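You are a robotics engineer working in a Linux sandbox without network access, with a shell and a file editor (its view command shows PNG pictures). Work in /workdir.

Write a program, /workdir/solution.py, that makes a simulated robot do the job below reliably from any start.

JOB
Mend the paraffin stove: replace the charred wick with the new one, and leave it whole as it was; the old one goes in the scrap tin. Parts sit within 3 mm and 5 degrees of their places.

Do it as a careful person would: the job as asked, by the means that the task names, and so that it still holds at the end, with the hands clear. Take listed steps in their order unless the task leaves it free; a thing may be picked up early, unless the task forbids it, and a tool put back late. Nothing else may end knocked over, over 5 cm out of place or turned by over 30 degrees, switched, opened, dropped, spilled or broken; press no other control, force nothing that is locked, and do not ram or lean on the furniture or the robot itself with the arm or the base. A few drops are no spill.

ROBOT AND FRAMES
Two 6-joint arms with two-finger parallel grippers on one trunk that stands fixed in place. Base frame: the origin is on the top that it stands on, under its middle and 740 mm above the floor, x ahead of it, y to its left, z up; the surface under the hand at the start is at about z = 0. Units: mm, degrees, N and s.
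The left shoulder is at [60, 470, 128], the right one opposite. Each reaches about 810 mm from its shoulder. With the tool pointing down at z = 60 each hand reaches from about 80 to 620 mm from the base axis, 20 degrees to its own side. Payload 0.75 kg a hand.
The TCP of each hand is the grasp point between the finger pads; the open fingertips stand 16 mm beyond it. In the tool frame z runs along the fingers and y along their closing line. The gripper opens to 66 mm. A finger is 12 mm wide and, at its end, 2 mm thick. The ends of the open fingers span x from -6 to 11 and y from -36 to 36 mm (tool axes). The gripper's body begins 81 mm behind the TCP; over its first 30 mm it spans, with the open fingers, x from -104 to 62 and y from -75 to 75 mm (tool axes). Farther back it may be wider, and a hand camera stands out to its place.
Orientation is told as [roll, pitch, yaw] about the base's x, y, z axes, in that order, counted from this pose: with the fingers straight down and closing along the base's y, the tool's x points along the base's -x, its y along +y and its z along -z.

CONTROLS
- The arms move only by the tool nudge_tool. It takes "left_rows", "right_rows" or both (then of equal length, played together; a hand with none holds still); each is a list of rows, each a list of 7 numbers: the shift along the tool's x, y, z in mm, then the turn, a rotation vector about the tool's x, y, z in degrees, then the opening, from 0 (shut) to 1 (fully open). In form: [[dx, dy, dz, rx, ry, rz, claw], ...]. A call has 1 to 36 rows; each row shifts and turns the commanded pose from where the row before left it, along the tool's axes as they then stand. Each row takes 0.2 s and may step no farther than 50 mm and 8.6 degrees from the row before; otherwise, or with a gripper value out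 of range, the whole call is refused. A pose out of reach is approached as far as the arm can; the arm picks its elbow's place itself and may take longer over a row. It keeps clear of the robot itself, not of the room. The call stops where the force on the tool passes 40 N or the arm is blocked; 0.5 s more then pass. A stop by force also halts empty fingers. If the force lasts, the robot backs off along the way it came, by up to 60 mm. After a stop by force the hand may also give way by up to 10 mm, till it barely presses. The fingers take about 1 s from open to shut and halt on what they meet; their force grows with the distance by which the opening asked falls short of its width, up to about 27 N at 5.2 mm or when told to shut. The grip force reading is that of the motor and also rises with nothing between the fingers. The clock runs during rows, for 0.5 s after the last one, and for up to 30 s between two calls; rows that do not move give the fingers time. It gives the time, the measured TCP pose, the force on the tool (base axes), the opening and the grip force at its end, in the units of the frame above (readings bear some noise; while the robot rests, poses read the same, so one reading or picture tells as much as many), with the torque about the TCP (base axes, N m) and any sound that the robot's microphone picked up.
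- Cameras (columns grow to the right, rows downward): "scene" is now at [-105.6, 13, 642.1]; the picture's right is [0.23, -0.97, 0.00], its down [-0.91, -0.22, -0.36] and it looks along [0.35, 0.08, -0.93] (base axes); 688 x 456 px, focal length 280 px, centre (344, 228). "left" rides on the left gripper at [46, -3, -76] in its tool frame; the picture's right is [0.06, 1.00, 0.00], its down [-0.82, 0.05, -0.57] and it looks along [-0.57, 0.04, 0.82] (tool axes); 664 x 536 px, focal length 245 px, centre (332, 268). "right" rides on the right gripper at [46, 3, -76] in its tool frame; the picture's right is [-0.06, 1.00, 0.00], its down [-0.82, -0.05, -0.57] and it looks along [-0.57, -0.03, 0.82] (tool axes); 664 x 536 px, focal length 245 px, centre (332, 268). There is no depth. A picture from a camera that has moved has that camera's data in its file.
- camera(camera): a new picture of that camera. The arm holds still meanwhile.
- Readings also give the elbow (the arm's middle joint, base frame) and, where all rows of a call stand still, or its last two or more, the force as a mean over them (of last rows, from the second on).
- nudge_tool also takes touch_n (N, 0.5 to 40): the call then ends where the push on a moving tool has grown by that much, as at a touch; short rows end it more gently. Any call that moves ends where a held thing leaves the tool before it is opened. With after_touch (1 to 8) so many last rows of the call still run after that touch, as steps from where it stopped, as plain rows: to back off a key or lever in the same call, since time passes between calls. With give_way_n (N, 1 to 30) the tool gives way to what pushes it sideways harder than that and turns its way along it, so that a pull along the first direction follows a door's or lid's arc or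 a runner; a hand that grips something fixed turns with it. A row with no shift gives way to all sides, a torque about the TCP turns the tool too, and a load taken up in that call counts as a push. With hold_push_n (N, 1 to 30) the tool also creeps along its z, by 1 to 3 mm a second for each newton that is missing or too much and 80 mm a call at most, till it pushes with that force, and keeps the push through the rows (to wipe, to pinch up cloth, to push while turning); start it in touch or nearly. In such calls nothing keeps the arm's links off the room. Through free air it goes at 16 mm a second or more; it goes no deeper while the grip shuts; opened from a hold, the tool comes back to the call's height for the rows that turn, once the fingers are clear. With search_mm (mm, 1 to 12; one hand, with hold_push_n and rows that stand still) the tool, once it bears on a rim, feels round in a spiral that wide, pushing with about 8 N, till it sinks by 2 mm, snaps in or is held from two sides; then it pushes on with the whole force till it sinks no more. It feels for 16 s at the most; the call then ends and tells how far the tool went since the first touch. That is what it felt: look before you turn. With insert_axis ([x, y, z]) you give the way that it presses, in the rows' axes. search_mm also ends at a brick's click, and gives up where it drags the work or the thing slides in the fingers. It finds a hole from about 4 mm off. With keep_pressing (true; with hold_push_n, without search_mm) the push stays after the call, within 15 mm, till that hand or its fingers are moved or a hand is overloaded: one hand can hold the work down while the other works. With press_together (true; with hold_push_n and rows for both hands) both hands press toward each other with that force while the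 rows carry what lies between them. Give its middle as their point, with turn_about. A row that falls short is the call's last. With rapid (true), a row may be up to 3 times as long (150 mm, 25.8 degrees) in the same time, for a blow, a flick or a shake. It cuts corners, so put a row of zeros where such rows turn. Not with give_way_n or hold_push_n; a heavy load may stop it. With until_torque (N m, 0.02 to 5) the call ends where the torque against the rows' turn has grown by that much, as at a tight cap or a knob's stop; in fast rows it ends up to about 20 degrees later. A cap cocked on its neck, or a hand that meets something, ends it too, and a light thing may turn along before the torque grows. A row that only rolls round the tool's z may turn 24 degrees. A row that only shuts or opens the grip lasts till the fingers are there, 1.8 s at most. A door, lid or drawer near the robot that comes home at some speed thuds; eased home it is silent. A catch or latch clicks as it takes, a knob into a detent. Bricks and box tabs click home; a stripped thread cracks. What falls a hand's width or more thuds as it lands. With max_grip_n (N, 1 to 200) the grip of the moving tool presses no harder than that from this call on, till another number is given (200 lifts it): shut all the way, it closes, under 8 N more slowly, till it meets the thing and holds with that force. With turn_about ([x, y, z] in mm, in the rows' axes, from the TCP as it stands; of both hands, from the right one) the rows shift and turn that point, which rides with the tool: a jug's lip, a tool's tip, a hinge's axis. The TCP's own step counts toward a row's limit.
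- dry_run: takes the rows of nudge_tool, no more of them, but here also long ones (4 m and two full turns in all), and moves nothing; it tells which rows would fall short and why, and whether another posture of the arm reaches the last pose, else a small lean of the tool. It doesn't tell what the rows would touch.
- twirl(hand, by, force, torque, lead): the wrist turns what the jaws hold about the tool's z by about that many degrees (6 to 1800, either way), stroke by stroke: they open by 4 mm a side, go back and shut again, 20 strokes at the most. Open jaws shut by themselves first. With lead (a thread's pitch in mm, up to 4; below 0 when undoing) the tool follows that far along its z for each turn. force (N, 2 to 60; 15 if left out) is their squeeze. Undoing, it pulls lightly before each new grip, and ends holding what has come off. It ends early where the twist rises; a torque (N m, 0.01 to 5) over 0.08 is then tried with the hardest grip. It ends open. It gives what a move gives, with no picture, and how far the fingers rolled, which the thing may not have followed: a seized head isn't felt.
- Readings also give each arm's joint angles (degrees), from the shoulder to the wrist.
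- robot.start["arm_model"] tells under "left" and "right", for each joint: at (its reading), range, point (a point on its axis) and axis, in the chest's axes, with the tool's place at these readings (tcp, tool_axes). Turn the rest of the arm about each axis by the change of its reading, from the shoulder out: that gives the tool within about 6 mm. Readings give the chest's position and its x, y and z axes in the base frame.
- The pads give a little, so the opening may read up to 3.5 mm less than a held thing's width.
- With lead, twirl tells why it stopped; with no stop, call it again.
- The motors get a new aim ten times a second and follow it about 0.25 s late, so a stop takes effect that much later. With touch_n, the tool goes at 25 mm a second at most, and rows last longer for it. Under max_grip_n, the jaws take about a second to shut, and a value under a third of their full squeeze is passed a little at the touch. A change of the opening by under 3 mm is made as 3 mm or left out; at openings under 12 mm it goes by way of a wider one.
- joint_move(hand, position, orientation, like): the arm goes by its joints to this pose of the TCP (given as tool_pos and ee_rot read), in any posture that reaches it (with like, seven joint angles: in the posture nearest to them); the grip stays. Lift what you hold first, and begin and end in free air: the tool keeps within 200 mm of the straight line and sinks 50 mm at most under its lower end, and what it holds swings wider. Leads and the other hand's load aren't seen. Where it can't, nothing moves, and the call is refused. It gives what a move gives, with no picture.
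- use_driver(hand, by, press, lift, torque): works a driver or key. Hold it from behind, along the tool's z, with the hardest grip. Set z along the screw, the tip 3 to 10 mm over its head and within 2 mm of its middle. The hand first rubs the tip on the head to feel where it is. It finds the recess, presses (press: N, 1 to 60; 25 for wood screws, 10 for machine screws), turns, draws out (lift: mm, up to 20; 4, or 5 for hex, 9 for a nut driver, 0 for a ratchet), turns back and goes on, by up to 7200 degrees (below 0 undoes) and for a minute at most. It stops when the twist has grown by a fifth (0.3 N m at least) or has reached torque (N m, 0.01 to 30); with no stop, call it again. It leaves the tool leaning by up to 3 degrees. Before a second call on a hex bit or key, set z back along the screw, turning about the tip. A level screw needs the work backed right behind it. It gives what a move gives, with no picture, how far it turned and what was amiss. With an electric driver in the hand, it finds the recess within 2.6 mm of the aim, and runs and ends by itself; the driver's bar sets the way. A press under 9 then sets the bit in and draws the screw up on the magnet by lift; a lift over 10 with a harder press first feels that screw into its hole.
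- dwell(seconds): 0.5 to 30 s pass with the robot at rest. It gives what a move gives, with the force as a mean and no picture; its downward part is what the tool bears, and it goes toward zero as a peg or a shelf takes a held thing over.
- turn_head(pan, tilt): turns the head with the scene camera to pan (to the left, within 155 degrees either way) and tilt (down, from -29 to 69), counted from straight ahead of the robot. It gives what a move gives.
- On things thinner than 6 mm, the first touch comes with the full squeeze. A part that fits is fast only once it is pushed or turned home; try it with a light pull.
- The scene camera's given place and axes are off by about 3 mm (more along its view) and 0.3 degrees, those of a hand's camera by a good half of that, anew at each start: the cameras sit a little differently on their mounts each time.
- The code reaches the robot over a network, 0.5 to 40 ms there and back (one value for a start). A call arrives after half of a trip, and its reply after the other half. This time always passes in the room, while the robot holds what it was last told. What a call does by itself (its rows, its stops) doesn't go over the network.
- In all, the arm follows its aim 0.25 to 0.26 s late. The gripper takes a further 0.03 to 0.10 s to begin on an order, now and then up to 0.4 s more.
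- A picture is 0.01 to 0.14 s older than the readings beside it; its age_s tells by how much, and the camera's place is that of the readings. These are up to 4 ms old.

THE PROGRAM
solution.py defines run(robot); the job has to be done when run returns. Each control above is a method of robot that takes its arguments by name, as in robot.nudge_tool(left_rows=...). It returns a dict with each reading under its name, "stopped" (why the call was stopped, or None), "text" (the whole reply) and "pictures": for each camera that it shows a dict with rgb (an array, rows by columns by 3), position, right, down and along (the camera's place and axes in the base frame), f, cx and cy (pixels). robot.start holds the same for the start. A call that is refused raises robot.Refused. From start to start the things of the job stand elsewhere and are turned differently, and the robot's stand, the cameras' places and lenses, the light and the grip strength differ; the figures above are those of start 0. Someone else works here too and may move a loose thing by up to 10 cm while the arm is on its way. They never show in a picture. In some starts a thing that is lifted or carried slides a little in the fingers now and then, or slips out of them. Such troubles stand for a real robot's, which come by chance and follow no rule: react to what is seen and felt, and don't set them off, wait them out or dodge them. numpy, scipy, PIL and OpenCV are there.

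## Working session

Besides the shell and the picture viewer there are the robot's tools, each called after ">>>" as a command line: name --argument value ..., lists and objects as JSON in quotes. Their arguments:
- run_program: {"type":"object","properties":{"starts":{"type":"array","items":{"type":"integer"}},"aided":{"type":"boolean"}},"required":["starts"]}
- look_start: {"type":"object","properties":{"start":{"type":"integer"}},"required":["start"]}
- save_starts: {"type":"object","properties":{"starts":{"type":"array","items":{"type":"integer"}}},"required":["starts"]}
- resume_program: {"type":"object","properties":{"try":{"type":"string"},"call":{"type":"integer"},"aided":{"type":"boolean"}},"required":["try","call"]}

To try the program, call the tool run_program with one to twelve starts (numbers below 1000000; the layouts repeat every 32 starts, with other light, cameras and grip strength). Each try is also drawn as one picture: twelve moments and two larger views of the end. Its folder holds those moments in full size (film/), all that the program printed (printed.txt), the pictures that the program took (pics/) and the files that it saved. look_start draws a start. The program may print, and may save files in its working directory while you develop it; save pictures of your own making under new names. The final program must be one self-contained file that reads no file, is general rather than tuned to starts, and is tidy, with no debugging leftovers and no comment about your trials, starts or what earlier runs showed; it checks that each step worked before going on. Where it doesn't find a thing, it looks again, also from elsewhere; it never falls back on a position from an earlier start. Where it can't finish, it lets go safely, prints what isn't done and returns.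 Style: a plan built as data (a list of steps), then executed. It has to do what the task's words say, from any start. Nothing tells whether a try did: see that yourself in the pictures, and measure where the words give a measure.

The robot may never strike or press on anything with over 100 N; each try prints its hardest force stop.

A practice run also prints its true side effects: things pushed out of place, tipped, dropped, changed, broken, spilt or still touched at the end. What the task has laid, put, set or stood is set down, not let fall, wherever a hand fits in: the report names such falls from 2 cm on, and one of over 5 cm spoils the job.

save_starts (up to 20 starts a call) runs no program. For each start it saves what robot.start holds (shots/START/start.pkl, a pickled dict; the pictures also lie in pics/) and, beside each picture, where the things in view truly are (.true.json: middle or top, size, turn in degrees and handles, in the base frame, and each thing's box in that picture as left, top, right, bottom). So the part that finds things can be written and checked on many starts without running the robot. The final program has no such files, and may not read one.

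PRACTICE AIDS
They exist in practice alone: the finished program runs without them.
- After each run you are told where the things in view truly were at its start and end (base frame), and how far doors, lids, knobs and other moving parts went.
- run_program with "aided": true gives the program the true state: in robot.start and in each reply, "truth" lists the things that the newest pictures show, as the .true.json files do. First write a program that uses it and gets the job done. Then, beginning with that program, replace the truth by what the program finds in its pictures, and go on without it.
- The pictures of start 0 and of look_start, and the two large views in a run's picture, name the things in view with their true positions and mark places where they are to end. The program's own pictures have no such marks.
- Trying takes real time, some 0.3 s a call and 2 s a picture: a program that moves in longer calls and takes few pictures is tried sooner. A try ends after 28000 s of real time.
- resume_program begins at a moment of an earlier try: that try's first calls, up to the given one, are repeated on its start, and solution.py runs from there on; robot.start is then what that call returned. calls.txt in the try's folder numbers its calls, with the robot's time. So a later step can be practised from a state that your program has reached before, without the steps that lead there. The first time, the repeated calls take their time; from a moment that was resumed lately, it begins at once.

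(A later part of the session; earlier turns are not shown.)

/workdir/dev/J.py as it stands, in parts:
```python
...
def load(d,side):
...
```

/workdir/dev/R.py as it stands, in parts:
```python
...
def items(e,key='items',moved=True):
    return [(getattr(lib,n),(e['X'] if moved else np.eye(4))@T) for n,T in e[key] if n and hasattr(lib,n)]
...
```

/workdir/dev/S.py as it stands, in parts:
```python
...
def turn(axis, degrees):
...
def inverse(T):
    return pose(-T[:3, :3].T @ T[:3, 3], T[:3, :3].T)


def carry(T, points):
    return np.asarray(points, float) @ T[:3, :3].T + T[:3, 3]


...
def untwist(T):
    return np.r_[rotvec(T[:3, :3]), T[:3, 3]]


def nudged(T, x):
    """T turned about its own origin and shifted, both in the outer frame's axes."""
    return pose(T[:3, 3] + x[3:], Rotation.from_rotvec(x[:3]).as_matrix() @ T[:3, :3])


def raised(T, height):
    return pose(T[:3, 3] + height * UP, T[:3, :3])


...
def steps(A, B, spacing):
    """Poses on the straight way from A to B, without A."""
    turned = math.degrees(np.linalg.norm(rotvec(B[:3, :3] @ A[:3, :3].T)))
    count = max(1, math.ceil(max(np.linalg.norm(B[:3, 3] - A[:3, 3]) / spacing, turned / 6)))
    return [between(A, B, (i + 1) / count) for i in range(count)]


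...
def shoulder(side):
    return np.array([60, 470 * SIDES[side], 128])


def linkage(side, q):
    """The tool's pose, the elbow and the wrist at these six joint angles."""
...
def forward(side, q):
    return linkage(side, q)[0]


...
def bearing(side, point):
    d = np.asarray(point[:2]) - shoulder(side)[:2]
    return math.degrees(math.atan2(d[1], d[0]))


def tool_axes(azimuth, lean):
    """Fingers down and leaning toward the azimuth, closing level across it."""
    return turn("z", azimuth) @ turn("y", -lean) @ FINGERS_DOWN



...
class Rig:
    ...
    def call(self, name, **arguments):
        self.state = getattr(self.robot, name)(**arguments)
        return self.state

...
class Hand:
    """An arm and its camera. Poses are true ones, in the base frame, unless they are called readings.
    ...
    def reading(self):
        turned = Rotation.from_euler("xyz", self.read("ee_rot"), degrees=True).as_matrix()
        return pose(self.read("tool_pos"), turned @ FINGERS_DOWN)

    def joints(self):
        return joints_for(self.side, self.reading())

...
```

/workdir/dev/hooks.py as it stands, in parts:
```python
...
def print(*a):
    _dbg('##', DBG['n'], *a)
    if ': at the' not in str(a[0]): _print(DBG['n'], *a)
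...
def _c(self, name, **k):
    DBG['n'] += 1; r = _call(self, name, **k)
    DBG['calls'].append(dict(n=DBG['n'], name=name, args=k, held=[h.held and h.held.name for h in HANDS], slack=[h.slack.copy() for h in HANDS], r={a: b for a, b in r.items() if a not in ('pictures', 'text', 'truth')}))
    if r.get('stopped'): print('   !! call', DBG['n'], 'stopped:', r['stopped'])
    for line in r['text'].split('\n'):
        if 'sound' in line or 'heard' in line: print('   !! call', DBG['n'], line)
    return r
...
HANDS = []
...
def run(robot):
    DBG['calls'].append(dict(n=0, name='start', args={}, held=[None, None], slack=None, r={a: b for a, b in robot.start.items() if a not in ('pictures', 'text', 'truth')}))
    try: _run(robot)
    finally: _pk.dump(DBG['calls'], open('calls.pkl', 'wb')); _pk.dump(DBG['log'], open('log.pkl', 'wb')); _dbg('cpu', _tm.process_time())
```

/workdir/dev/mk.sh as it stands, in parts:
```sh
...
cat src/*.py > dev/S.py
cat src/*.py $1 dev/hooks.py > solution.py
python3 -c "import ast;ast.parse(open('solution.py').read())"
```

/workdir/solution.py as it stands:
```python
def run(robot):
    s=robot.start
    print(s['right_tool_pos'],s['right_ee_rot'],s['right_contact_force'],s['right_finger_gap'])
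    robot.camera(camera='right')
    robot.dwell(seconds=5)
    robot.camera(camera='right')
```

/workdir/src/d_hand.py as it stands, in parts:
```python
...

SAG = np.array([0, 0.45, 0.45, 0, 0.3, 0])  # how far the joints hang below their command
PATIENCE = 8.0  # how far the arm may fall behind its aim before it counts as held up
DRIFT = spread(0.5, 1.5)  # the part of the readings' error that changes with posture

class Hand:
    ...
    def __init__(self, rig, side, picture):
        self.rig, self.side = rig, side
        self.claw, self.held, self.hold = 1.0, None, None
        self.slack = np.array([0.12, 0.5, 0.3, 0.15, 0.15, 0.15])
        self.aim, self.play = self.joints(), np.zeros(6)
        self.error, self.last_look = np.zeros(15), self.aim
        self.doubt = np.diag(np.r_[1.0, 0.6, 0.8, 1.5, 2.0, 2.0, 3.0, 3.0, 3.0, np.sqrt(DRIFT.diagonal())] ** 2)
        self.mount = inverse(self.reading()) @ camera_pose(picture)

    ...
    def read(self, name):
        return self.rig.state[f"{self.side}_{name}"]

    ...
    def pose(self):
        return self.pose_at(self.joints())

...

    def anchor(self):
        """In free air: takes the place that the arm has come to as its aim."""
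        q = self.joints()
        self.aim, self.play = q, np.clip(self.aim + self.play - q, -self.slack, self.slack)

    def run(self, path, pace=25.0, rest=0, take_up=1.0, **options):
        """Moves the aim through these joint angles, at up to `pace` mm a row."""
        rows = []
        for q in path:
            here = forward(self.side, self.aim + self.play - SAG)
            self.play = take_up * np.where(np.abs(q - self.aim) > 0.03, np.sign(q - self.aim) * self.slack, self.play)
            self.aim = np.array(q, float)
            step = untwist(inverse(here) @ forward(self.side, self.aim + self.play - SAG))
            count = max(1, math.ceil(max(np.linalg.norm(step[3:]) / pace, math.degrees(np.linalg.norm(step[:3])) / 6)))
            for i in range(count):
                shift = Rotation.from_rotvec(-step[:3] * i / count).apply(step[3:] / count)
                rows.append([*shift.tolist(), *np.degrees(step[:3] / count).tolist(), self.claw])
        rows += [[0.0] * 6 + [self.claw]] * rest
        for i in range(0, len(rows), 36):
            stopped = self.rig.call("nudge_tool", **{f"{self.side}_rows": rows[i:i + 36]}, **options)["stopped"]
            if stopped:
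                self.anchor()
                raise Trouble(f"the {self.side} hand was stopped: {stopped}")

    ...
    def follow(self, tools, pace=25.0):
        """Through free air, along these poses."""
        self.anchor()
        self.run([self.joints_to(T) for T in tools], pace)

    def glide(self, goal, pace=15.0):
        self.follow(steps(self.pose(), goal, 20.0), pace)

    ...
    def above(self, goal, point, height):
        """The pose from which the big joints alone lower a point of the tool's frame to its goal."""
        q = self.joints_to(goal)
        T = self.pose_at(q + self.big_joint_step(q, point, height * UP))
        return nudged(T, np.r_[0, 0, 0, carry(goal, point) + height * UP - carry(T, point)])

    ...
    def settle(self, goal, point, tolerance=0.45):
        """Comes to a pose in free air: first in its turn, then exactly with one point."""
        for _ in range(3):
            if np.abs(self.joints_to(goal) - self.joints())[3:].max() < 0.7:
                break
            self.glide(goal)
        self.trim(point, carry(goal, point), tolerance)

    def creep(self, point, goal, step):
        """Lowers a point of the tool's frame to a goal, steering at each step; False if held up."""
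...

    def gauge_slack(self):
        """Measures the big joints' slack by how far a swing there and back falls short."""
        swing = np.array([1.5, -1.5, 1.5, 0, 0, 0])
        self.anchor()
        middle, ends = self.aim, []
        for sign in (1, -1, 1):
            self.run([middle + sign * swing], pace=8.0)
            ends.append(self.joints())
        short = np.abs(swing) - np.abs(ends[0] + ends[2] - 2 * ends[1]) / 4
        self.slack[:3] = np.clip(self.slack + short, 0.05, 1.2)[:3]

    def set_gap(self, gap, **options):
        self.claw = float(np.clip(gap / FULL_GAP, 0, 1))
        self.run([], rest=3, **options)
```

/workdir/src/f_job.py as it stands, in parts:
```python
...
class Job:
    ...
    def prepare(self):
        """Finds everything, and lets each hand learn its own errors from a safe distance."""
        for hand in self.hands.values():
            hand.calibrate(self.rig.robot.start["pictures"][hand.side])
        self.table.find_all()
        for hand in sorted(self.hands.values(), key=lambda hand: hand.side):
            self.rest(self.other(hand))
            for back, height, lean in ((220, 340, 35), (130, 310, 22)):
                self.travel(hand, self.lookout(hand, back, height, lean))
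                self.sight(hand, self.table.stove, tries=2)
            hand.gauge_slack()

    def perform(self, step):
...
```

```bash
cd /workdir && cat > dev/e2.py <<'E'

def run(robot):
    import pickle
    rig = Rig(robot); side = 'right'
    h = Hand(rig, side, robot.start['pictures'][side])
    C = [h.reading()]; qc = [h.joints()]; log = []
    def go(path, tag, rest=0):
        rows = []
        for q in path:
            T = forward(side, q); st = untwist(inverse(C[0]) @ T); C[0] = T; qc[0] = np.array(q, float)
            rows.append([*st[3:].tolist(), *np.degrees(st[:3]).tolist(), 1.0])
        rows += [[0.] * 6 + [1.]] * rest
        for i in range(0, len(rows), 36):
            r = rig.call('nudge_tool', right_rows=rows[i:i + 36])
        log.append(dict(tag=tag, qc=qc[0].copy(), q=h.joints(), F=r['right_contact_force'], t=r['time'], T=h.reading()))
    base = np.array([10, 23, 70, -3, 56, 6.])
    E = np.eye(6)
    go(np.linspace(qc[0], base - 10 * E[2], 30)[1:], 'travel')
    go(np.linspace(qc[0], base, 6)[1:], 'q3 +10')
    for i in range(3): go([], 'rest', rest=2)
    for i in range(8): go([qc[0] + .4 * E[1]], 'q2 +.4')
    for i in range(8): go([qc[0] - .5 * E[1]], 'q2 -.5')
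    for s in (-1, 1):
        for i in range(20): go([qc[0] + s * .15 * E[2]], f'q3 {s*.15}')
    rng = np.random.default_rng(1)
    amp = np.array([.3, 1.1, 1.0, 0, 0, 0])
    for tag, seq in (('none', []), ('d6', [1, -1, .75, -.75, .5, -.5]), ('d8x2', np.repeat([1.1, -1, .9, -.8, .7, -.6, .45, -.3], 2)),
                     ('d12', [1.4, -1.3, 1.2, -1.1, 1, -.9, .8, -.7, .6, -.5, .4, -.2])):
        for i in range(20):
            q = base + np.r_[rng.normal(0, .4, 3), 0, 0, 0]
            go([q + a * amp * [1, 1, -1, 0, 0, 0] for a in seq] + [q], tag)
    pickle.dump(log, open('e2.pkl', 'wb'))
E
cat src/*.py dev/e2.py > solution.py
```

```text
(no output)
```

>>> run_program --starts '[0]' --aided true

```text
start 0: the program ran to its end; ended at 246 s after 141 calls; force stops 0; side effects: none; picture: runs/017_start0/film.png
truly, at the start (base frame, mm): new wick middle [126.0, 292.0, 26.0], turned 65.0 degrees; flame spreader middle [170.0, 100.0, 204.0], turned -90.0 degrees; stove drum middle [170.0, 100.0, 158.0], turned -90.0 degrees; pan support middle [170.0, 100.0, 249.0], turned -90.0 degrees; stove scrap top [121.0, -244.0, 4.0], turned -124.0 degrees; leaflet middle [466.0, 497.0, 133.0], turned -95.0 degrees; paraffin stove middle [170.0, 91.0, 58.0], turned -90.0 degrees; scrap tin middle [121.0, -244.0, 15.0], turned -124.0 degrees
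truly, at the end (base frame, mm): new wick middle [126.0, 292.0, 26.0], turned 65.0 degrees; flame spreader middle [170.0, 100.0, 204.0], turned -90.0 degrees; stove drum middle [170.0, 100.0, 158.0], turned -90.0 degrees; pan support middle [170.0, 100.0, 249.0], turned -90.0 degrees; stove scrap top [121.0, -244.0, 4.0], turned -124.0 degrees; leaflet middle [466.0, 497.0, 133.0], turned -95.0 degrees; paraffin stove middle [170.0, 91.0, 58.0], turned -90.0 degrees
```

```bash
cd /workdir && cat > dev/e2a.py <<'E'
from J import *
log=pickle.load(open(f'/workdir/runs/{sys.argv[1]}/e2.pkl','rb')); p=log[0]
G={}
for e in log:
    G.setdefault(e['tag'],[]).append(e)
    if e['tag'][0] in 'qrt': print(e['tag'],'dq',(e['q']-p['q']),'e',e['qc']-e['q'],e['F'])
    p=e
for k,v in G.items():
    if k[0] not in 'qrt':
        E=np.array([e['qc']-e['q'] for e in v]); X=np.array([e['T'][:3,3]-forward('right',e['qc'])[:3,3] for e in v])
        print(k,'mean',E.mean(0),'sd',E.std(0),'xyz sd',X.std(0),'F',np.mean([e['F'] for e in v],0),np.std([e['F'] for e in v],0),'dt',np.diff([e['t'] for e in v]).mean())
E
cd dev; python3 e2a.py 017_start0
```

```text
travel dq [0. 0. 0. 0. 0. 0.] e [-0.01 -0.29  0.24  0.16 -0.96  0.06] [-7.5, -1.6, -1.5]
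q3 +10 dq [ 0.01 -0.19  9.71  0.11 -0.49 -0.04] e [-0.02 -0.09  0.53  0.04 -0.47  0.1 ] [2.8, 0.7, 3.4]
rest dq [-0.02  0.07  0.06  0.02 -0.04 -0.02] e [-0.   -0.17  0.47  0.03 -0.43  0.12] [0.0, -0.3, 2.8]
rest dq [0. 0. 0. 0. 0. 0.] e [-0.   -0.17  0.47  0.03 -0.43  0.12] [1.8, 0.5, 2.9]
rest dq [0. 0. 0. 0. 0. 0.] e [-0.   -0.17  0.47  0.03 -0.43  0.12] [1.2, 0.9, 2.6]
q2 +.4 dq [ 0.01  0.11  0.09  0.   -0.09  0.01] e [-0.01  0.13  0.38  0.03 -0.34  0.11] [0.7, 0.9, 2.9]
q2 +.4 dq [ 0.01  0.59 -0.07 -0.06  0.2   0.07] e [-0.02 -0.06  0.46  0.09 -0.54  0.04] [-3.0, -0.3, 0.4]
q2 +.4 dq [-0.02  0.32  0.25  0.03 -0.27 -0.  ] e [-0.01  0.02  0.2   0.06 -0.26  0.04] [-4.5, -0.6, 1.2]
q2 +.4 dq [ 0.05  0.47 -0.07 -0.04  0.11 -0.01] e [-0.05 -0.05  0.28  0.1  -0.37  0.05] [-4.1, -0.6, 1.0]
q2 +.4 dq [-0.01  0.3   0.12  0.03 -0.12 -0.01] e [-0.04  0.06  0.16  0.07 -0.26  0.06] [-4.9, -1.3, 1.8]
q2 +.4 dq [-0.02  0.21  0.02  0.03 -0.03 -0.03] e [-0.02  0.25  0.13  0.04 -0.22  0.09] [1.9, 0.7, 5.0]
q2 +.4 dq [-0.03  0.84 -0.15  0.01  0.41 -0.  ] e [ 0.01 -0.19  0.28  0.03 -0.64  0.09] [-7.9, -1.4, -1.4]
q2 +.4 dq [ 0.03  0.3   0.04  0.03 -0.34 -0.06] e [-0.02 -0.08  0.24  0.01 -0.3   0.15] [-6.5, -1.1, -0.4]
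q2 -.5 dq [ 0.01  0.12  0.07 -0.09  0.11  0.07] e [-0.03 -0.7   0.17  0.1  -0.41  0.08] [-3.7, -1.1, -2.0]
q2 -.5 dq [ 0.02  0.   -0.02 -0.05  0.12  0.14] e [-0.05 -1.21  0.19  0.15 -0.53 -0.05] [-2.4, 0.2, -3.9]
q2 -.5 dq [-0.04  0.05 -0.03  0.16  0.16 -0.13] e [-0.01 -1.76  0.21 -0.01 -0.7   0.07] [0.4, -0.1, -5.3]
q2 -.5 dq [ 0.02 -0.49 -0.01 -0.17 -0.4   0.  ] e [-0.03 -1.77  0.22  0.16 -0.3   0.07] [11.1, 2.0, -1.9]
q2 -.5 dq [-0.02 -0.47  0.13  0.17  0.03 -0.04] e [-0.01 -1.8   0.09 -0.01 -0.33  0.11] [5.8, 0.3, -4.2]
q2 -.5 dq [-0.02 -0.54 -0.07  0.12  0.3  -0.11] e [ 0.01 -1.76  0.16 -0.13 -0.63  0.22] [9.3, 1.9, -2.3]
q2 -.5 dq [ 0.04 -0.73 -0.1  -0.14 -0.37  0.08] e [-0.03 -1.53  0.26  0.01 -0.26  0.14] [17.3, 3.9, 1.9]
q2 -.5 dq [-0.02 -0.1   0.07  0.    0.43  0.07] e [-0.01 -1.93  0.19  0.01 -0.69  0.07] [1.8, 0.3, -5.4]
q3 -0.15 dq [-0.04 -0.28 -0.1  -0.1  -0.21 -0.08] e [ 0.02 -1.65  0.14  0.11 -0.48  0.15] [8.7, 1.3, -2.5]
q3 -0.15 dq [-0.02  0.   -0.    0.13 -0.01 -0.09] e [ 0.04 -1.65 -0.01 -0.02 -0.47  0.23] [3.8, 1.5, -2.9]
q3 -0.15 dq [ 0.04 -0.06 -0.23 -0.1   0.09  0.17] e [-0.   -1.59  0.07  0.08 -0.56  0.07] [-0.5, -0.2, -5.5]
q3 -0.15 dq [ 0.01 -0.02 -0.04  0.09 -0.15 -0.04] e [-0.01 -1.58 -0.04 -0.01 -0.41  0.11] [11.1, 2.8, -0.8]
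q3 -0.15 dq [-0.02 -0.   -0.02  0.13  0.01 -0.09] e [ 0.   -1.58 -0.17 -0.14 -0.42  0.2 ] [3.1, 1.3, -4.8]
q3 -0.15 dq [ 0.03  0.03 -0.47 -0.09  0.25  0.15] e [-0.03 -1.61  0.15 -0.05 -0.67  0.05] [-1.1, 0.8, -5.3]
q3 -0.15 dq [-0.02  0.03 -0.07 -0.1   0.05 -0.14] e [-0.01 -1.64  0.07  0.05 -0.71  0.19] [1.4, -0.6, -5.2]
q3 -0.15 dq [ 0.01 -0.09  0.06 -0.03 -0.17  0.03] e [-0.02 -1.55 -0.14  0.08 -0.55  0.16] [0.7, -1.2, -4.8]
q3 -0.15 dq [-0.01  0.06 -0.31  0.06  0.14  0.04] e [-0.02 -1.6   0.02  0.03 -0.69  0.12] [0.3, 0.9, -4.8]
q3 -0.15 dq [ 0.    0.01 -0.42 -0.02  0.12 -0.01] e [-0.02 -1.61  0.29  0.05 -0.81  0.13] [-1.6, -0.2, -5.3]
q3 -0.15 dq [-0.01 -0.04  0.07  0.1  -0.24 -0.06] e [-0.01 -1.57  0.06 -0.05 -0.56  0.19] [9.5, 2.1, -1.5]
q3 -0.15 dq [-0.    0.02 -0.05  0.    0.03 -0.  ] e [-0.   -1.59 -0.03 -0.05 -0.59  0.19] [0.6, 0.7, -5.7]
q3 -0.15 dq [-0.    0.05 -0.63 -0.07  0.39  0.09] e [-0.   -1.64  0.45  0.01 -0.99  0.1 ] [-0.9, -0.9, -5.8]
q3 -0.15 dq [-0.03 -0.04  0.05  0.23 -0.24 -0.15] e [ 0.02 -1.6   0.24 -0.22 -0.75  0.25] [7.2, 2.0, -1.0]
q3 -0.15 dq [-0.    0.02 -0.05  0.    0.03 -0.  ] e [ 0.03 -1.62  0.15 -0.22 -0.78  0.25] [2.3, 0.2, -3.8]
q3 -0.15 dq [ 0.04  0.    0.01 -0.2  -0.    0.06] e [-0.01 -1.62 -0.02 -0.02 -0.78  0.19] [2.6, -0.3, -4.8]
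q3 -0.15 dq [ 0.02  0.09 -0.74 -0.1   0.26  0.13] e [-0.04 -1.71  0.58  0.09 -1.04  0.06] [-1.4, 0.4, -6.8]
q3 -0.15 dq [-0.02 -0.06  0.11  0.23 -0.27 -0.14] e [-0.01 -1.65  0.32 -0.14 -0.77  0.2 ] [7.3, 1.9, -1.3]
q3 -0.15 dq [-0.02 -0.   -0.09  0.   -0.01 -0.02] e [ 0.   -1.65  0.26 -0.14 -0.77  0.22] [0.8, 0.8, -5.8]
q3 -0.15 dq [ 0.03  0.   -0.39 -0.09  0.2   0.14] e [-0.02 -1.65  0.5  -0.05 -0.97  0.08] [-1.1, 0.4, -5.6]
q3 0.15 dq [0. 0. 0. 0. 0. 0.] e [-0.02 -1.65  0.65 -0.05 -0.97  0.08] [6.7, 0.4, -2.1]
q3 0.15 dq [ 0.01  0.   -0.01 -0.02 -0.09  0.02] e [-0.03 -1.66  0.81 -0.03 -0.87  0.06] [15.7, 2.8, 2.1]
q3 0.15 dq [-0.03 -0.12  0.45  0.06 -0.44 -0.13] e [-0.01 -1.54  0.51 -0.09 -0.43  0.19] [17.9, 4.7, 4.1]
q3 0.15 dq [ 0.01 -0.11  0.33 -0.01 -0.22  0.03] e [-0.02 -1.43  0.34 -0.08 -0.22  0.16] [16.6, 3.1, 3.2]
q3 0.15 dq [-0.01  0.02 -0.05  0.15  0.22 -0.1 ] e [-0.   -1.45  0.54 -0.23 -0.43  0.26] [13.6, 3.6, 1.8]
q3 0.15 dq [ 0.01 -0.04  0.45 -0.05 -0.21 -0.03] e [-0.01 -1.41  0.23 -0.18 -0.23  0.29] [9.4, 1.9, -1.0]
q3 0.15 dq [-0.03 -0.02 -0.03 -0.13  0.27 -0.04] e [ 0.02 -1.39  0.42 -0.05 -0.5   0.33] [14.0, 3.0, 2.1]
q3 0.15 dq [ 0.02 -0.02  0.03  0.    0.09  0.02] e [ 0.   -1.37  0.53 -0.05 -0.58  0.32] [8.3, 2.0, -1.0]
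q3 0.15 dq [-0.01  0.05  0.27  0.03 -0.02 -0.01] e [ 0.01 -1.42  0.41 -0.08 -0.56  0.32] [16.8, 2.5, 2.0]
q3 0.15 dq [ 0.01 -0.01  0.17 -0.01 -0.16  0.03] e [-0.01 -1.41  0.39 -0.06 -0.4   0.3 ] [7.9, 2.1, -0.5]
q3 0.15 dq [-0.01 -0.    0.01  0.02  0.09 -0.02] e [ 0.   -1.4   0.53 -0.08 -0.49  0.31] [13.1, 2.6, 0.7]
q3 0.15 dq [-0.01 -0.04  0.46  0.02 -0.23 -0.  ] e [ 0.01 -1.37  0.21 -0.1  -0.26  0.31] [17.2, 2.8, 3.1]
q3 0.15 dq [ 0.02 -0.04  0.07  0.01  0.17  0.02] e [-0.01 -1.33  0.29 -0.11 -0.43  0.3 ] [8.0, 1.6, -0.4]
q3 0.15 dq [ 0.   -0.02  0.03 -0.   -0.01  0.  ] e [-0.01 -1.3   0.41 -0.11 -0.42  0.29] [15.3, 3.1, 3.3]
q3 0.15 dq [-0.02  0.07  0.14  0.03 -0.02 -0.03] e [ 0.01 -1.37  0.42 -0.14 -0.41  0.32] [14.9, 1.8, 1.4]
q3 0.15 dq [ 0.02 -0.03  0.28  0.   -0.05  0.03] e [-0.01 -1.35  0.29 -0.14 -0.35  0.29] [16.5, 4.4, 2.1]
q3 0.15 dq [-0.02 -0.07  0.23  0.03  0.04 -0.03] e [ 0.01 -1.28  0.2  -0.17 -0.39  0.32] [6.7, 2.0, -2.0]
q3 0.15 dq [-0.    0.05 -0.05  0.01  0.1  -0.01] e [ 0.01 -1.32  0.4  -0.18 -0.49  0.33] [15.7, 3.8, 2.7]
q3 0.15 dq [ 0.02  0.01  0.04 -0.02 -0.05  0.03] e [-0.01 -1.33  0.51 -0.17 -0.44  0.3 ] [12.6, 2.2, 1.3]
q3 0.15 dq [ 0.05 -0.06  0.45 -0.13 -0.08  0.13] e [-0.06 -1.28  0.21 -0.04 -0.36  0.17] [17.7, 3.6, 2.7]
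none mean [ 0.04 -0.54  0.07  0.03 -0.63  0.12] sd [0.16 0.39 0.22 0.14 0.2  0.14] xyz sd [0.84 1.61 4.77] F [ 0.8  -0.06 -0.82] [5.51 1.1  2.93] dt 0.7473684210526317
d6 mean [-0.06 -0.72  0.17  0.1  -0.73  0.05] sd [0.06 0.28 0.19 0.15 0.21 0.17] xyz sd [0.59 0.58 2.67] F [ 3.14  0.46 -0.4 ] [4.53 0.72 1.45] dt 1.91578947368421
d8x2 mean [-0.16 -0.72  0.22  0.09 -0.88 -0.02] sd [0.08 0.07 0.15 0.15 0.14 0.17] xyz sd [0.31 0.47 1.05] F [ 2.55  0.44 -0.97] [2.3  0.67 1.22] dt 3.9210526315789465
d12 mean [-0.31 -0.84  0.35  0.25 -0.96 -0.31] sd [0.07 0.16 0.17 0.12 0.17 0.16] xyz sd [0.44 0.57 1.4 ] F [ 2.67  0.58 -1.21] [3.08 0.92 1.32] dt 3.11578947368421
```

```bash
cd /workdir && cp -r src /tmp/src_013 && python3 - <<'E'
s=open('src/d_hand.py').read()
s=s.replace('''SAG = np.array([0, 0.45, 0.45, 0, 0.3, 0])  # how far the joints hang below their command
PATIENCE = 8.0  # how far the arm may fall behind its aim before it counts as held up
''','''SLACK = np.array([0.16, 0.23, 0.25, 0.1, 0.15, 0.1])  # by how much a joint's command must lead it
STRAIN = np.array([0, 0.0019, 0, 0, 0, 0])  # the shoulder's added slack and sag, per mm of the arm's overhang
PATIENCE = 12.0  # how far the arm may fall behind its aim before it counts as held up
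''')
s=s.replace('''        self.slack = np.array([0.12, 0.5, 0.3, 0.15, 0.15, 0.15])
''','')
s=s.replace('''    def anchor(self):
        """In free air: takes the place that the arm has come to as its aim."""
        q = self.joints()
        self.aim, self.play = q, np.clip(self.aim + self.play - q, -self.slack, self.slack)
''','''    def strain(self):
        T, elbow, wrist = linkage(self.side, self.aim)
        return STRAIN * np.linalg.norm((0.4 * elbow + 0.45 * wrist + 0.15 * T[:3, 3] - shoulder(self.side))[:2])

    def command(self):
        """The pose that has to be asked for, to get to the aim; `play` is the slack's share that is taken up."""
        return forward(self.side, self.aim + self.play * (SLACK + self.strain()) - self.strain())

    def anchor(self):
        """In free air: takes the place that the arm has come to as its aim."""
        q = self.joints()
        self.aim, self.play = q, np.clip(self.play + (self.aim - q) / (SLACK + self.strain()), -1, 1)
''')
s=s.replace('''            here = forward(self.side, self.aim + self.play - SAG)
            self.play = take_up * np.where(np.abs(q - self.aim) > 0.03, np.sign(q - self.aim) * self.slack, self.play)
            self.aim = np.array(q, float)
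            step = untwist(inverse(here) @ forward(self.side, self.aim + self.play - SAG))
''','''            here = self.command()
            self.play = take_up * np.where(np.abs(q - self.aim) > 0.03, np.sign(q - self.aim), self.play)
            self.aim = np.array(q, float)
            step = untwist(inverse(here) @ self.command())
''')
a=s.index('    def gauge_slack'); b=s.index('    def set_gap')
s=s[:a]+s[b:]
open('src/d_hand.py','w').write(s)
s=open('src/f_job.py').read()
s=s.replace("            hand.gauge_slack()\n","")
open('src/f_job.py','w').write(s)
s=open('dev/hooks.py').read()
s=s.replace("slack=[h.slack.copy() for h in HANDS]","slack=None")
open('dev/hooks.py','w').write(s)
E
cat > dev/e3.py <<'E'

def run(robot):
    global SLACK
    np.set_printoptions(precision=2, suppress=True, linewidth=200)
    rig = Rig(robot); rng = np.random.default_rng(0)
    for side, place in (('right', [630, -370, 190]), ('left', [250, 720, 250])):
        h = Hand(rig, side, robot.start['pictures'][side])
        if side == 'left': place = [60 + 385 * math.cos(1.2), 470 + 385 * math.sin(1.2), 190]
        foot = PAD + tool_axes(0, 30).T @ [0, 0, -60]
        base = pose(place, tool_axes(bearing(side, place), 30))
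        h.follow(steps(h.pose(), raised(base, 130), 20)); h.glide(base)
        track = []; orig = rig.call
        def call(name, **k):
            r = orig(name, **k); track.append(carry(h.pose(), foot)); return r
        rig.call = call
        for h3, dither, rest in ((.45, 0, 0), (.25, 0, 0), (.08, 0, 0), (.25, 1, 0), (.08, 1, 0)):
            SLACK[2] = h3; N1, E1, N2, E2, EZ = [], [], [], [], []
            for rep in range(10):
                goal = nudged(base, np.r_[0, 0, 0, rng.normal(0, 8, 3)]); g = carry(goal, foot)
                h.glide(nudged(goal, np.r_[0, 0, 0, rng.normal(0, 2, 2), 30]))
                track.clear()
                if dither:
                    h.glide(h.above(goal, foot, 9))
                    h.run([h.aim + a * np.array([.3, 1.1, -.8, 0, 0, 0]) for a in np.repeat([1, -.9, .8, -.7, .55, -.4, 0], 2)], take_up=0.0)
                h.settle(h.above(goal, foot, 9), foot)
                N1.append(len(track)); E1.append(track[-1] - g - 9 * UP); track.clear()
                ok = h.creep(foot, g - 6 * UP, 3)
                N2.append(len(track) + 100 * (not ok)); t = np.array(track) - g; E2 += list(t[(t[:, 2] < 3)]); EZ.append(t[-1, 2] + 6)
            R = turn('z', -bearing(side, place)); E1 = np.array(E1) @ R.T; E2 = np.array(E2) @ R.T
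            print(side, h3, dither, 'settle n', np.mean(N1), 'rms', np.sqrt((E1**2).mean(0)), 'creep n', np.mean(N2), 'rms', np.sqrt((E2**2).mean(0))[:2], 'mean', E2.mean(0)[:2], 'max', abs(E2).max(0)[:2], 'end z', np.mean(EZ).round(1), np.min(EZ).round(1))
        rig.call = orig
        h.glide(raised(h.pose(), 150))
E
cat src/*.py dev/e3.py > solution.py
```

```text
(no output)
```

>>> run_program --starts '[0,30]' --aided true

```text
start 0: the program ran to its end; ended at 1130 s after 1128 calls; force stops 0; side effects: none; picture: runs/018_start0/film.png
truly, at the start (base frame, mm): new wick middle [126.0, 292.0, 26.0], turned 65.0 degrees; flame spreader middle [170.0, 100.0, 204.0], turned -90.0 degrees; stove drum middle [170.0, 100.0, 158.0], turned -90.0 degrees; pan support middle [170.0, 100.0, 249.0], turned -90.0 degrees; stove scrap top [121.0, -244.0, 4.0], turned -124.0 degrees; leaflet middle [466.0, 497.0, 133.0], turned -95.0 degrees; paraffin stove middle [170.0, 91.0, 58.0], turned -90.0 degrees; scrap tin middle [121.0, -244.0, 15.0], turned -124.0 degrees
truly, at the end (base frame, mm): new wick middle [126.0, 292.0, 26.0], turned 65.0 degrees; flame spreader middle [170.0, 100.0, 204.0], turned -90.0 degrees; stove drum middle [170.0, 100.0, 158.0], turned -90.0 degrees; pan support middle [170.0, 100.0, 249.0], turned -90.0 degrees; stove scrap top [121.0, -244.0, 4.0], turned -124.0 degrees
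right 0.45 0 settle n 4.2 rms [0.33 0.34 1.05] creep n 5.3 rms [1.13 0.44] mean [0.32 0.13] max [2.78 1.48] end z -1.1 -3.5
right 0.25 0 settle n 5.9 rms [0.34 0.67 1.47] creep n 5.4 rms [0.7  0.48] mean [-0.06  0.03] max [1.67 1.64] end z -0.4 -1.6
right 0.08 0 settle n 5.5 rms [0.45 0.3  1.46] creep n 4.8 rms [0.95 0.43] mean [-0.05 -0.07] max [3.18 1.11] end z -0.8 -3.8
right 0.25 1 settle n 6.9 rms [0.73 0.53 0.96] creep n 5.1 rms [0.88 0.49] mean [ 0.14 -0.08] max [2.87 1.33] end z -0.3 -1.8
right 0.08 1 settle n 6.2 rms [0.41 0.84 1.84] creep n 4.6 rms [1.   0.39] mean [-0.63 -0.08] max [2.3  1.22] end z -0.4 -2.0
left 0.45 0 settle n 4.1 rms [0.37 0.31 0.29] creep n 5.3 rms [1.01 0.65] mean [-0.18 -0.02] max [2.11 1.31] end z -0.9 -3.3
left 0.25 0 settle n 4.4 rms [0.55 0.35 0.92] creep n 4.7 rms [0.58 0.89] mean [-0.2  -0.03] max [1.39 2.13] end z 0.0 -1.3
left 0.08 0 settle n 4.4 rms [0.51 0.37 0.81] creep n 4.8 rms [0.84 0.74] mean [-0.42  0.01] max [1.9  2.07] end z -0.5 -2.5
left 0.25 1 settle n 4.8 rms [0.38 0.33 0.89] creep n 5.2 rms [0.52 0.77] mean [-0.29  0.05] max [1.07 2.  ] end z -0.3 -1.4
left 0.08 1 settle n 5.5 rms [0.63 0.79 1.  ] creep n 5.1 rms [0.72 0.81] mean [-0.16 -0.03] max [1.89 1.96] end z -0.6 -1.9

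start 30: the program ran to its end; ended at 1149 s after 1164 calls; force stops 0; side effects: none; picture: runs/018_start30/film.png
truly, at the start (base frame, mm): new wick middle [2.0, 312.0, 26.0], turned -117.0 degrees; flame spreader middle [170.0, 100.0, 204.0], turned -90.0 degrees; stove drum middle [170.0, 100.0, 158.0], turned -90.0 degrees; pan support middle [170.0, 100.0, 249.0], turned -90.0 degrees; stove scrap top [76.0, -218.0, 4.0], turned -64.0 degrees; leaflet middle [411.0, 462.0, 133.0], turned -108.0 degrees; paraffin stove middle [170.0, 91.0, 58.0], turned -90.0 degrees
truly, at the end (base frame, mm): new wick middle [2.0, 312.0, 26.0], turned -117.0 degrees; flame spreader middle [170.0, 100.0, 204.0], turned -90.0 degrees; stove drum middle [170.0, 100.0, 158.0], turned -90.0 degrees; pan support middle [170.0, 100.0, 249.0], turned -90.0 degrees; stove scrap top [76.0, -218.0, 4.0], turned -64.0 degrees
right 0.45 0 settle n 5.6 rms [0.99 0.63 1.74] creep n 5.5 rms [2.11 1.1 ] mean [ 0.74 -0.25] max [5.77 2.45] end z -0.9 -2.3
right 0.25 0 settle n 5.0 rms [0.45 0.33 1.25] creep n 5.4 rms [0.61 0.67] mean [ 0.16 -0.15] max [1.39 1.76] end z -0.8 -2.6
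right 0.08 0 settle n 5.8 rms [0.9  0.47 0.91] creep n 5.1 rms [0.8 0.8] mean [-0.13  0.18] max [1.62 2.05] end z -1.0 -2.8
right 0.25 1 settle n 6.1 rms [0.54 0.32 1.47] creep n 5.0 rms [0.88 0.54] mean [0.01 0.04] max [2.42 1.28] end z -1.1 -2.8
right 0.08 1 settle n 6.2 rms [0.41 0.53 2.07] creep n 5.2 rms [0.81 0.87] mean [0.   0.04] max [1.92 2.12] end z -0.9 -4.8
left 0.45 0 settle n 4.6 rms [0.96 0.65 1.2 ] creep n 4.9 rms [0.95 0.72] mean [-0.15 -0.06] max [2.29 1.38] end z -0.5 -1.8
left 0.25 0 settle n 4.5 rms [0.29 0.21 0.59] creep n 5.0 rms [0.84 0.8 ] mean [-0.36 -0.07] max [1.98 2.07] end z -0.4 -1.7
left 0.08 0 settle n 6.1 rms [0.5  0.58 0.71] creep n 5.2 rms [0.93 0.82] mean [0.24 0.08] max [2.05 2.05] end z 0.2 -0.9
left 0.25 1 settle n 4.7 rms [0.42 0.39 0.61] creep n 5.1 rms [0.76 0.98] mean [-0.13 -0.17] max [2.48 2.71] end z -0.2 -1.6
left 0.08 1 settle n 5.2 rms [0.6  0.32 0.9 ] creep n 5.6 rms [0.81 0.68] mean [0.2  0.03] max [2.08 1.88] end z -0.6 -1.7
```

```bash
cd /workdir && grep -B7 -A14 -m1 "400-401 l shake" runs/012_start0/debug.txt | grep -v "^        m" | cut -c1-170; echo; grep -B7 -A12 -m1 "421-422 l shake" runs/013_start30/debug.txt| grep -v "^        m" | cut -c1-170; echo;  grep -B10 -A34 -m1 "864-865 r shake" runs/013_start30/debug.txt | cut -c1-170
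```

```text
   388-389 l sight_load  pad [169.  103.1 158.7] lag [0. 0. 0.] F [ 4. -7.  1.] gap 43.5 load [169.7 102.1 121.1] tilt [-0.8  0.9] yaw 30
   390-391 l sight_load  pad [168.7 104.2 158.8] lag [0. 0. 0.] F [ 3. -8. -1.] gap 43.5 load [169.3 103.2 121.2] tilt [-0.9  0.8] yaw 30
   385-391 l line_up True pad [168.7 104.2 158.8] lag [0. 0. 0.] F [ 3. -8. -1.] gap 43.5 load [169.3 103.2 121.2] tilt [-0.9  0.8] yaw 30
   391-397 l creep True pad [169.7  98.2 150.2] lag [ 0.1 -3.6  6.4] F [-2.  7.  2.] gap 43.5 load [170.   97.9 112.6] tilt [-0.3 -0.4] yaw 30
   397-400 l slide False pad [169.4 100.2 134.8] lag [-0.2 -1.5 10.4] F [-3.  8. 21.] gap 43.5 load [169.9  99.7  97.2] tilt [-0.8  0.1] yaw 30
   400-401 l shake  pad [169.8 100.3 128.6] lag [ 0.2 -1.7  4.3] F [ 5. -9.  3.] gap 43.3 load [170.3 100.3  91.1] tilt [-0.6 -0.8] yaw 30
   401-404 l slide False pad [169.7 100.6 123.1] lag [ 0.3 -1.2 12.7] F [-4. 14. 21.] gap 43.3 load [170.3 100.2  85.6] tilt [-0.7  0. ] yaw 30
   404-405 l shake  pad [170.2  99.8 113. ] lag [ 0.7 -2.1  2.5] F [  6. -13.  -2.] gap 43.3 load [170.6  99.8  75.4] tilt [-0.5 -0.6] yaw 30
   405-406 l sight_load  pad [168.7 103.3 113.1] lag [ 0.7 -2.2  2.5] F [  6. -13.  -2.] gap 43.3 load [169.1 104.2  76.2] tilt [-0.8 -0.7] yaw 30
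   406-414 l creep False pad [169.5  99.7 109.8] lag [-0.7  0.8  9.8] F [-5. 19. 16.] gap 43.3 load [169.5 101.   72.9] tilt [-0.3 -1.4] yaw 31
   414-415 l sight_load  pad [169.  103.  109.6] lag [-0.7  0.8  9.7] F [-5. 19. 16.] gap 43.3 load [169.2 103.8  72.7] tilt [-0.3 -1.6] yaw 31
   391-415 l push_home True pad [169.  103.  109.6] lag [-0.7  0.8  9.7] F [-5. 19. 16.] gap 43.3 load [169.2 103.8  72.7] tilt [-0.3 -1.6] yaw 31
   415-416 l relax  pad [169.  103.  109.3] lag [ 0.  -0.1 -0.2] F [ 2. -5. -1.] gap 43.3 load [169.  103.8  72.5] tilt [-0.  -1.7] yaw 31
   416-417 l set_gap  pad [168.1 103.4 108.7] lag [-0.9  0.4 -0.9] F [ 3. -4.  1.] gap 63.2
   417-421 l slide True pad [168.2 103.9 145.1] lag [-0.8  0.7  0. ] F [ 0. -2. -6.] gap 63.2

   405-406 l sight_load  pad [172.4  99.2 159.4] lag [1.4 0.1 0.7] F [-1.  5. -3.] gap 43.8 load [172.2  99.  121.3] tilt [0.2 1.1] yaw -60
   412-413 l sight_load  pad [171.   99.3 158.5] lag [-0.3  0.2 -0.8] F [ 1. -3.  3.] gap 43.8 load [170.6  99.  120.4] tilt [0.4 1. ] yaw -60
   391-413 l line_up True pad [171.   99.3 158.5] lag [-0.3  0.2 -0.8] F [ 1. -3.  3.] gap 43.8 load [170.6  99.  120.4] tilt [0.4 1. ] yaw -60
   413-417 l creep True pad [170.8  97.5 148.1] lag [-1.1  0.3  1.4] F [-2.  7. -3.] gap 43.7 load [170.   98.4 110.1] tilt [ 0.9 -0.7] yaw -60
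   417-421 l slide False pad [171.6  94.9 126.7] lag [-0.3 -2.  10.1] F [-3. 10. 17.] gap 43.5 load [171.1  94.7  88.6] tilt [0.5 1. ] yaw -61
   421-422 l shake  pad [171.6  96.3 118.1] lag [-0.2 -0.8  1.5] F [ 4. -8.  1.] gap 43.5 load [171.1  96.8  80. ] tilt [ 0.7 -0.1] yaw -60
   422-424 l slide True pad [171.2  96.3 115.5] lag [-0.7 -0.8  3.4] F [2. 0. 5.] gap 43.5 load [170.6  96.7  77.4] tilt [ 0.7 -0. ] yaw -60
   424-425 l sight_load  pad [171.1  96.7 115.4] lag [-0.7 -0.8  3.4] F [2. 0. 5.] gap 43.5 load [170.4  99.7  78.4] tilt [ 0.5 -2.3] yaw -60
   427-432 l creep True pad [172.1  93.2 109.3] lag [ 0.7 -2.2  6. ] F [-6. 20. 15.] gap 43.5 load [171.2  96.8  72.4] tilt [ 0.7 -3.2] yaw -61
   432-433 l sight_load  pad [171.3  96.8 109.7] lag [ 0.7 -2.2  6. ] F [-6. 20. 15.] gap 43.5 load [170.6  99.2  72.8] tilt [ 0.6 -1.5] yaw -61
   413-433 l push_home True pad [171.3  96.8 109.7] lag [ 0.7 -2.2  6. ] F [-6. 20. 15.] gap 43.5 load [170.6  99.2  72.8] tilt [ 0.6 -1.5] yaw -61
   433-434 l relax  pad [171.3  96.5 109.6] lag [-0.  -0.3 -0.1] F [-3. 13.  5.] gap 43.5 load [170.5  99.   72.7] tilt [ 0.6 -1.6] yaw -61
   434-435 l set_gap  pad [169.5  95.6 106.7] lag [-1.7 -1.2 -3. ] F [-2.  3.  2.] gap 63.6
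   435-442 l slide True pad [171.3  95.3 145.4] lag [ 0.1 -1.6 -8.5] F [ 1. -1. -6.] gap 63.6

   848-849 l travel  pad [252.7 421.7 345.4] lag [1.6 2.1 5.9] F [ 1. -1. -4.] gap 42.6
== 849 pan support->stove right cost 1.5 lean 30 az 2 -29 from [403. -70.  -0.] goal [170.9  98.9 232. ] yaw -0
   849-850 r travel  pad [ 442.3 -107.9   67.5] lag [-0.7  2.8 -1.5] F [-7. -7.  0.] gap 65.7
        m268 (851, 'right') SUP sc 0.89 seen 0.72 sur 0.4 rot 0.1 d [2.37 0.63 1.43]
   851-855 r settle  pad [ 442.5 -108.    49.3] lag [0. 0. 0.] F [ 8.  6. -5.] gap 65.7
        m269 (856, 'right') SUP sc 0.86 seen 0.69 sur 0.0 rot 0.0 d [-0.18 -0.07 -0.06]
   856-859 r creep True pad [ 442.5 -109.    28.3] lag [-0.6 -2.7  0.6] F [-8. -7.  1.] gap 65.7
        m270 (860, 'right') SUP sc 0.85 seen 0.65 sur 0.1 rot 0.1 d [-0.09  0.04 -0.08]
   861-862 r set_gap  pad [ 442.5 -108.7   28.2] lag [-0.1  0.2 -0. ] F [-1. -1.  2.] gap 54.5
   862-864 r slide False pad [ 440.1 -110.6   30.1] lag [-2.4 -1.6 -8.9] F [  1.   1. -10.] gap 54.5 load [399.4 -70.5   1.3] tilt [0.3 1. ] yaw 0
   864-865 r shake  pad [ 443.4 -109.5   35.4] lag [ 0.9 -0.5 -3.6] F [ 7.  6. -6.] gap 54.5 load [403.1 -69.    6.7] tilt [-0.   0.7] yaw 0
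   865-869 r slide True pad [ 441.9 -110.    48.6] lag [-0.6 -0.9 -9.3] F [  2.   2. -10.] gap 54.5 load [401.3 -69.6  19.9] tilt [0.4 1. ] yaw 0
        m271 (870, 'right') SUP sc 0.87 seen 0.58 sur 0.0 rot 0.1 d [ 0.17  0.02 -0.03]
   869-870 r sight_load  pad [ 441.9 -110.    48.6] lag [-0.6 -0.9 -9.3] F [  2.   2. -10.] gap 54.5 load [401.2 -69.5  19.9] tilt [0.3 0.9] yaw 0
   870-871 r travel  pad [206.4  59.4 297.7] lag [-5.   1.7  5.5] F [ -2. -17. -13.] gap 54.5 load [166.2 100.2 268.9] tilt [-1.  -0.1] yaw 0
        m272 (872, 'right') SUP sc 0.83 seen 0.58 sur 0.0 rot 0.2 d [ 0.02 -0.01 -0.15]
        m273 (872, 'right') TAN+WIC+COL+INN+OUT+SPR+DRU sc 0.80 seen 0.42 sur 2.0 rot 0.3 d [-1.81 -1.41 -1.83]
   871-872 r sight_load  pad [205.8  60.9 298.2] lag [-5.   1.7  5.5] F [ -2. -17. -13.] gap 54.5 load [165.6 101.8 269.4] tilt [-1.  -0.3] yaw 0
   872-879 r settle  pad [211.3  56.6 276.4] lag [ 0.3 -0.5 -0.3] F [ 2. 11.  3.] gap 54.5 load [171.3  98.4 248.8] tilt [-0.  -0.8] yaw -0
        m274 (880, 'right') SUP sc 0.84 seen 0.58 sur 0.0 rot 0.1 d [0.04 0.02 0.08]
        m275 (880, 'right') TAN+WIC+COL+INN+OUT+SPR+DRU sc 0.76 seen 0.29 sur 0.7 rot 0.1 d [-1.03 -0.38 -0.78]
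   879-880 r sight_load  pad [211.2  56.9 276.2] lag [ 0.3 -0.5 -0.3] F [ 2. 11.  3.] gap 54.5 load [171.2  98.8 248.7] tilt [-0.1 -1. ] yaw -0
   872-880 r line_up True pad [211.2  56.9 276.2] lag [ 0.3 -0.5 -0.3] F [ 2. 11.  3.] gap 54.5 load [171.2  98.8 248.7] tilt [-0.1 -1. ] yaw -0
   880-884 r creep False pad [211.3  56.6 272. ] lag [ 1.3 -3.3  4.7] F [-1. -7. -4.] gap 54.5 load [171.2  98.3 244.2] tilt [ 0.1 -0.5] yaw -0
   880-884 r push_home False pad [211.3  56.6 272. ] lag [ 1.3 -3.3  4.7] F [-1. -7. -4.] gap 54.5 load [171.2  98.3 244.2] tilt [ 0.1 -0.5] yaw -0
   884-885 r relax  pad [211.   56.9 270.6] lag [-0.3  0.3 -1.4] F [ 2. 17.  5.] gap 54.5 load [170.8  98.3 242.6] tilt [ 0.1 -0.2] yaw -0
   885-886 r slide True pad [210.9  54.9 281. ] lag [-0.4 -1.7  0.6] F [ -2. -11. -10.] gap 54.5 load [171.   96.7 253.2] tilt [-0.  -0.6] yaw -0
        m276 (887, 'right') SUP sc 0.84 seen 0.58 sur 0.0 rot 0.0 d [-0.01  0.01  0.01]
        m277 (887, 'right') TAN+WIC+COL+INN+OUT+SPR+DRU sc 0.77 seen 0.30 sur 0.1 rot 0.0 d [-0.21  0.08 -0.1 ]
   886-887 r sight_load  pad [211.   54.8 280.9] lag [-0.4 -1.7  0.6] F [ -2. -11. -10.] gap 54.5 load [171.   96.6 253.1] tilt [-0.  -0.6] yaw -0
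   887-894 r settle  pad [210.3  56.8 274.9] lag [-0.9 -0.5 -1.8] F [ 1.  4. -6.] gap 54.5 load [169.9  98.1 247. ] tilt [-0.1 -0.4] yaw 0
        m278 (895, 'right') SUP sc 0.85 seen 0.58 sur 0.0 rot 0.0 d [ 0.01 -0.01  0.01]
        m279 (895, 'right') TAN+WIC+COL+INN+OUT+SPR+DRU sc 0.75 seen 0.29 sur 1.4 rot 0.0 d [-0.61 -0.19 -0.26]
   894-895 r sight_load  pad [210.   57.2 275. ] lag [-0.9 -0.5 -1.8] F [ 1.  4. -6.] gap 54.5 load [169.7  98.5 247. ] tilt [-0.1 -0.4] yaw 0
        m280 (902, 'right') SUP sc 0.85 seen 0.58 sur 0.0 rot 0.0 d [-0.01 -0.01 -0.01]
        m281 (902, 'right') TAN+WIC+COL+INN+OUT+SPR+DRU sc 0.76 seen 0.30 sur 0.3 rot 0.1 d [ 0.36 -0.11 -0.25]
   901-902 r sight_load  pad [211.9  55.8 277.7] lag [ 0.7 -1.3  1. ] F [ 1.  4. -6.] gap 54.5 load [171.9  97.5 250. ] tilt [-0.  -0.6] yaw -0
        m282 (909, 'right') SUP sc 0.85 seen 0.58 sur 0.0 rot 0.0 d [ 0.   -0.01 -0.01]
        m283 (909, 'right') TAN+WIC+COL+INN+OUT+SPR+DRU sc 0.75 seen 0.29 sur 0.3 rot 0.0 d [-0.19 -0.19 -0.25]
   908-909 r sight_load  pad [210.9  56.6 276.1] lag [-0.3 -0.8 -0.8] F [-2. -5. -5.] gap 54.5 load [170.5  98.  248.3] tilt [ 0.  -0.6] yaw 0
        m284 (916, 'right') SUP sc 0.85 seen 0.58 sur 0.0 rot 0.0 d [-0.   -0.01  0.01]
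        m285 (916, 'right') TAN+WIC+COL+INN+OUT+SPR+DRU sc 0.75 seen 0.29 sur 0.2 rot 0.0 d [-0.11  0.08  0.17]
   915-916 r sight_load  pad [210.7  57.  274.1] lag [-0.4 -0.2 -2.6] F [ 1.  5. -8.] gap 54.5 load [170.4  98.4 246.1] tilt [-0.1 -0.4] yaw 0
   887-921 r line_up True pad [211.6  57.5 277.1] lag [0. 0. 0.] F [1. 4. 3.] gap 54.5 load [171.4  99.1 249.4] tilt [-0.2 -0.9] yaw -0
   921-925 r creep True pad [211.7  58.3 267.7] lag [ 2.9 -1.9  0.5] F [-0. -7. -3.] gap 54.5 load [171.4  99.3 239.2] tilt [-0.   0.4] yaw 0
```

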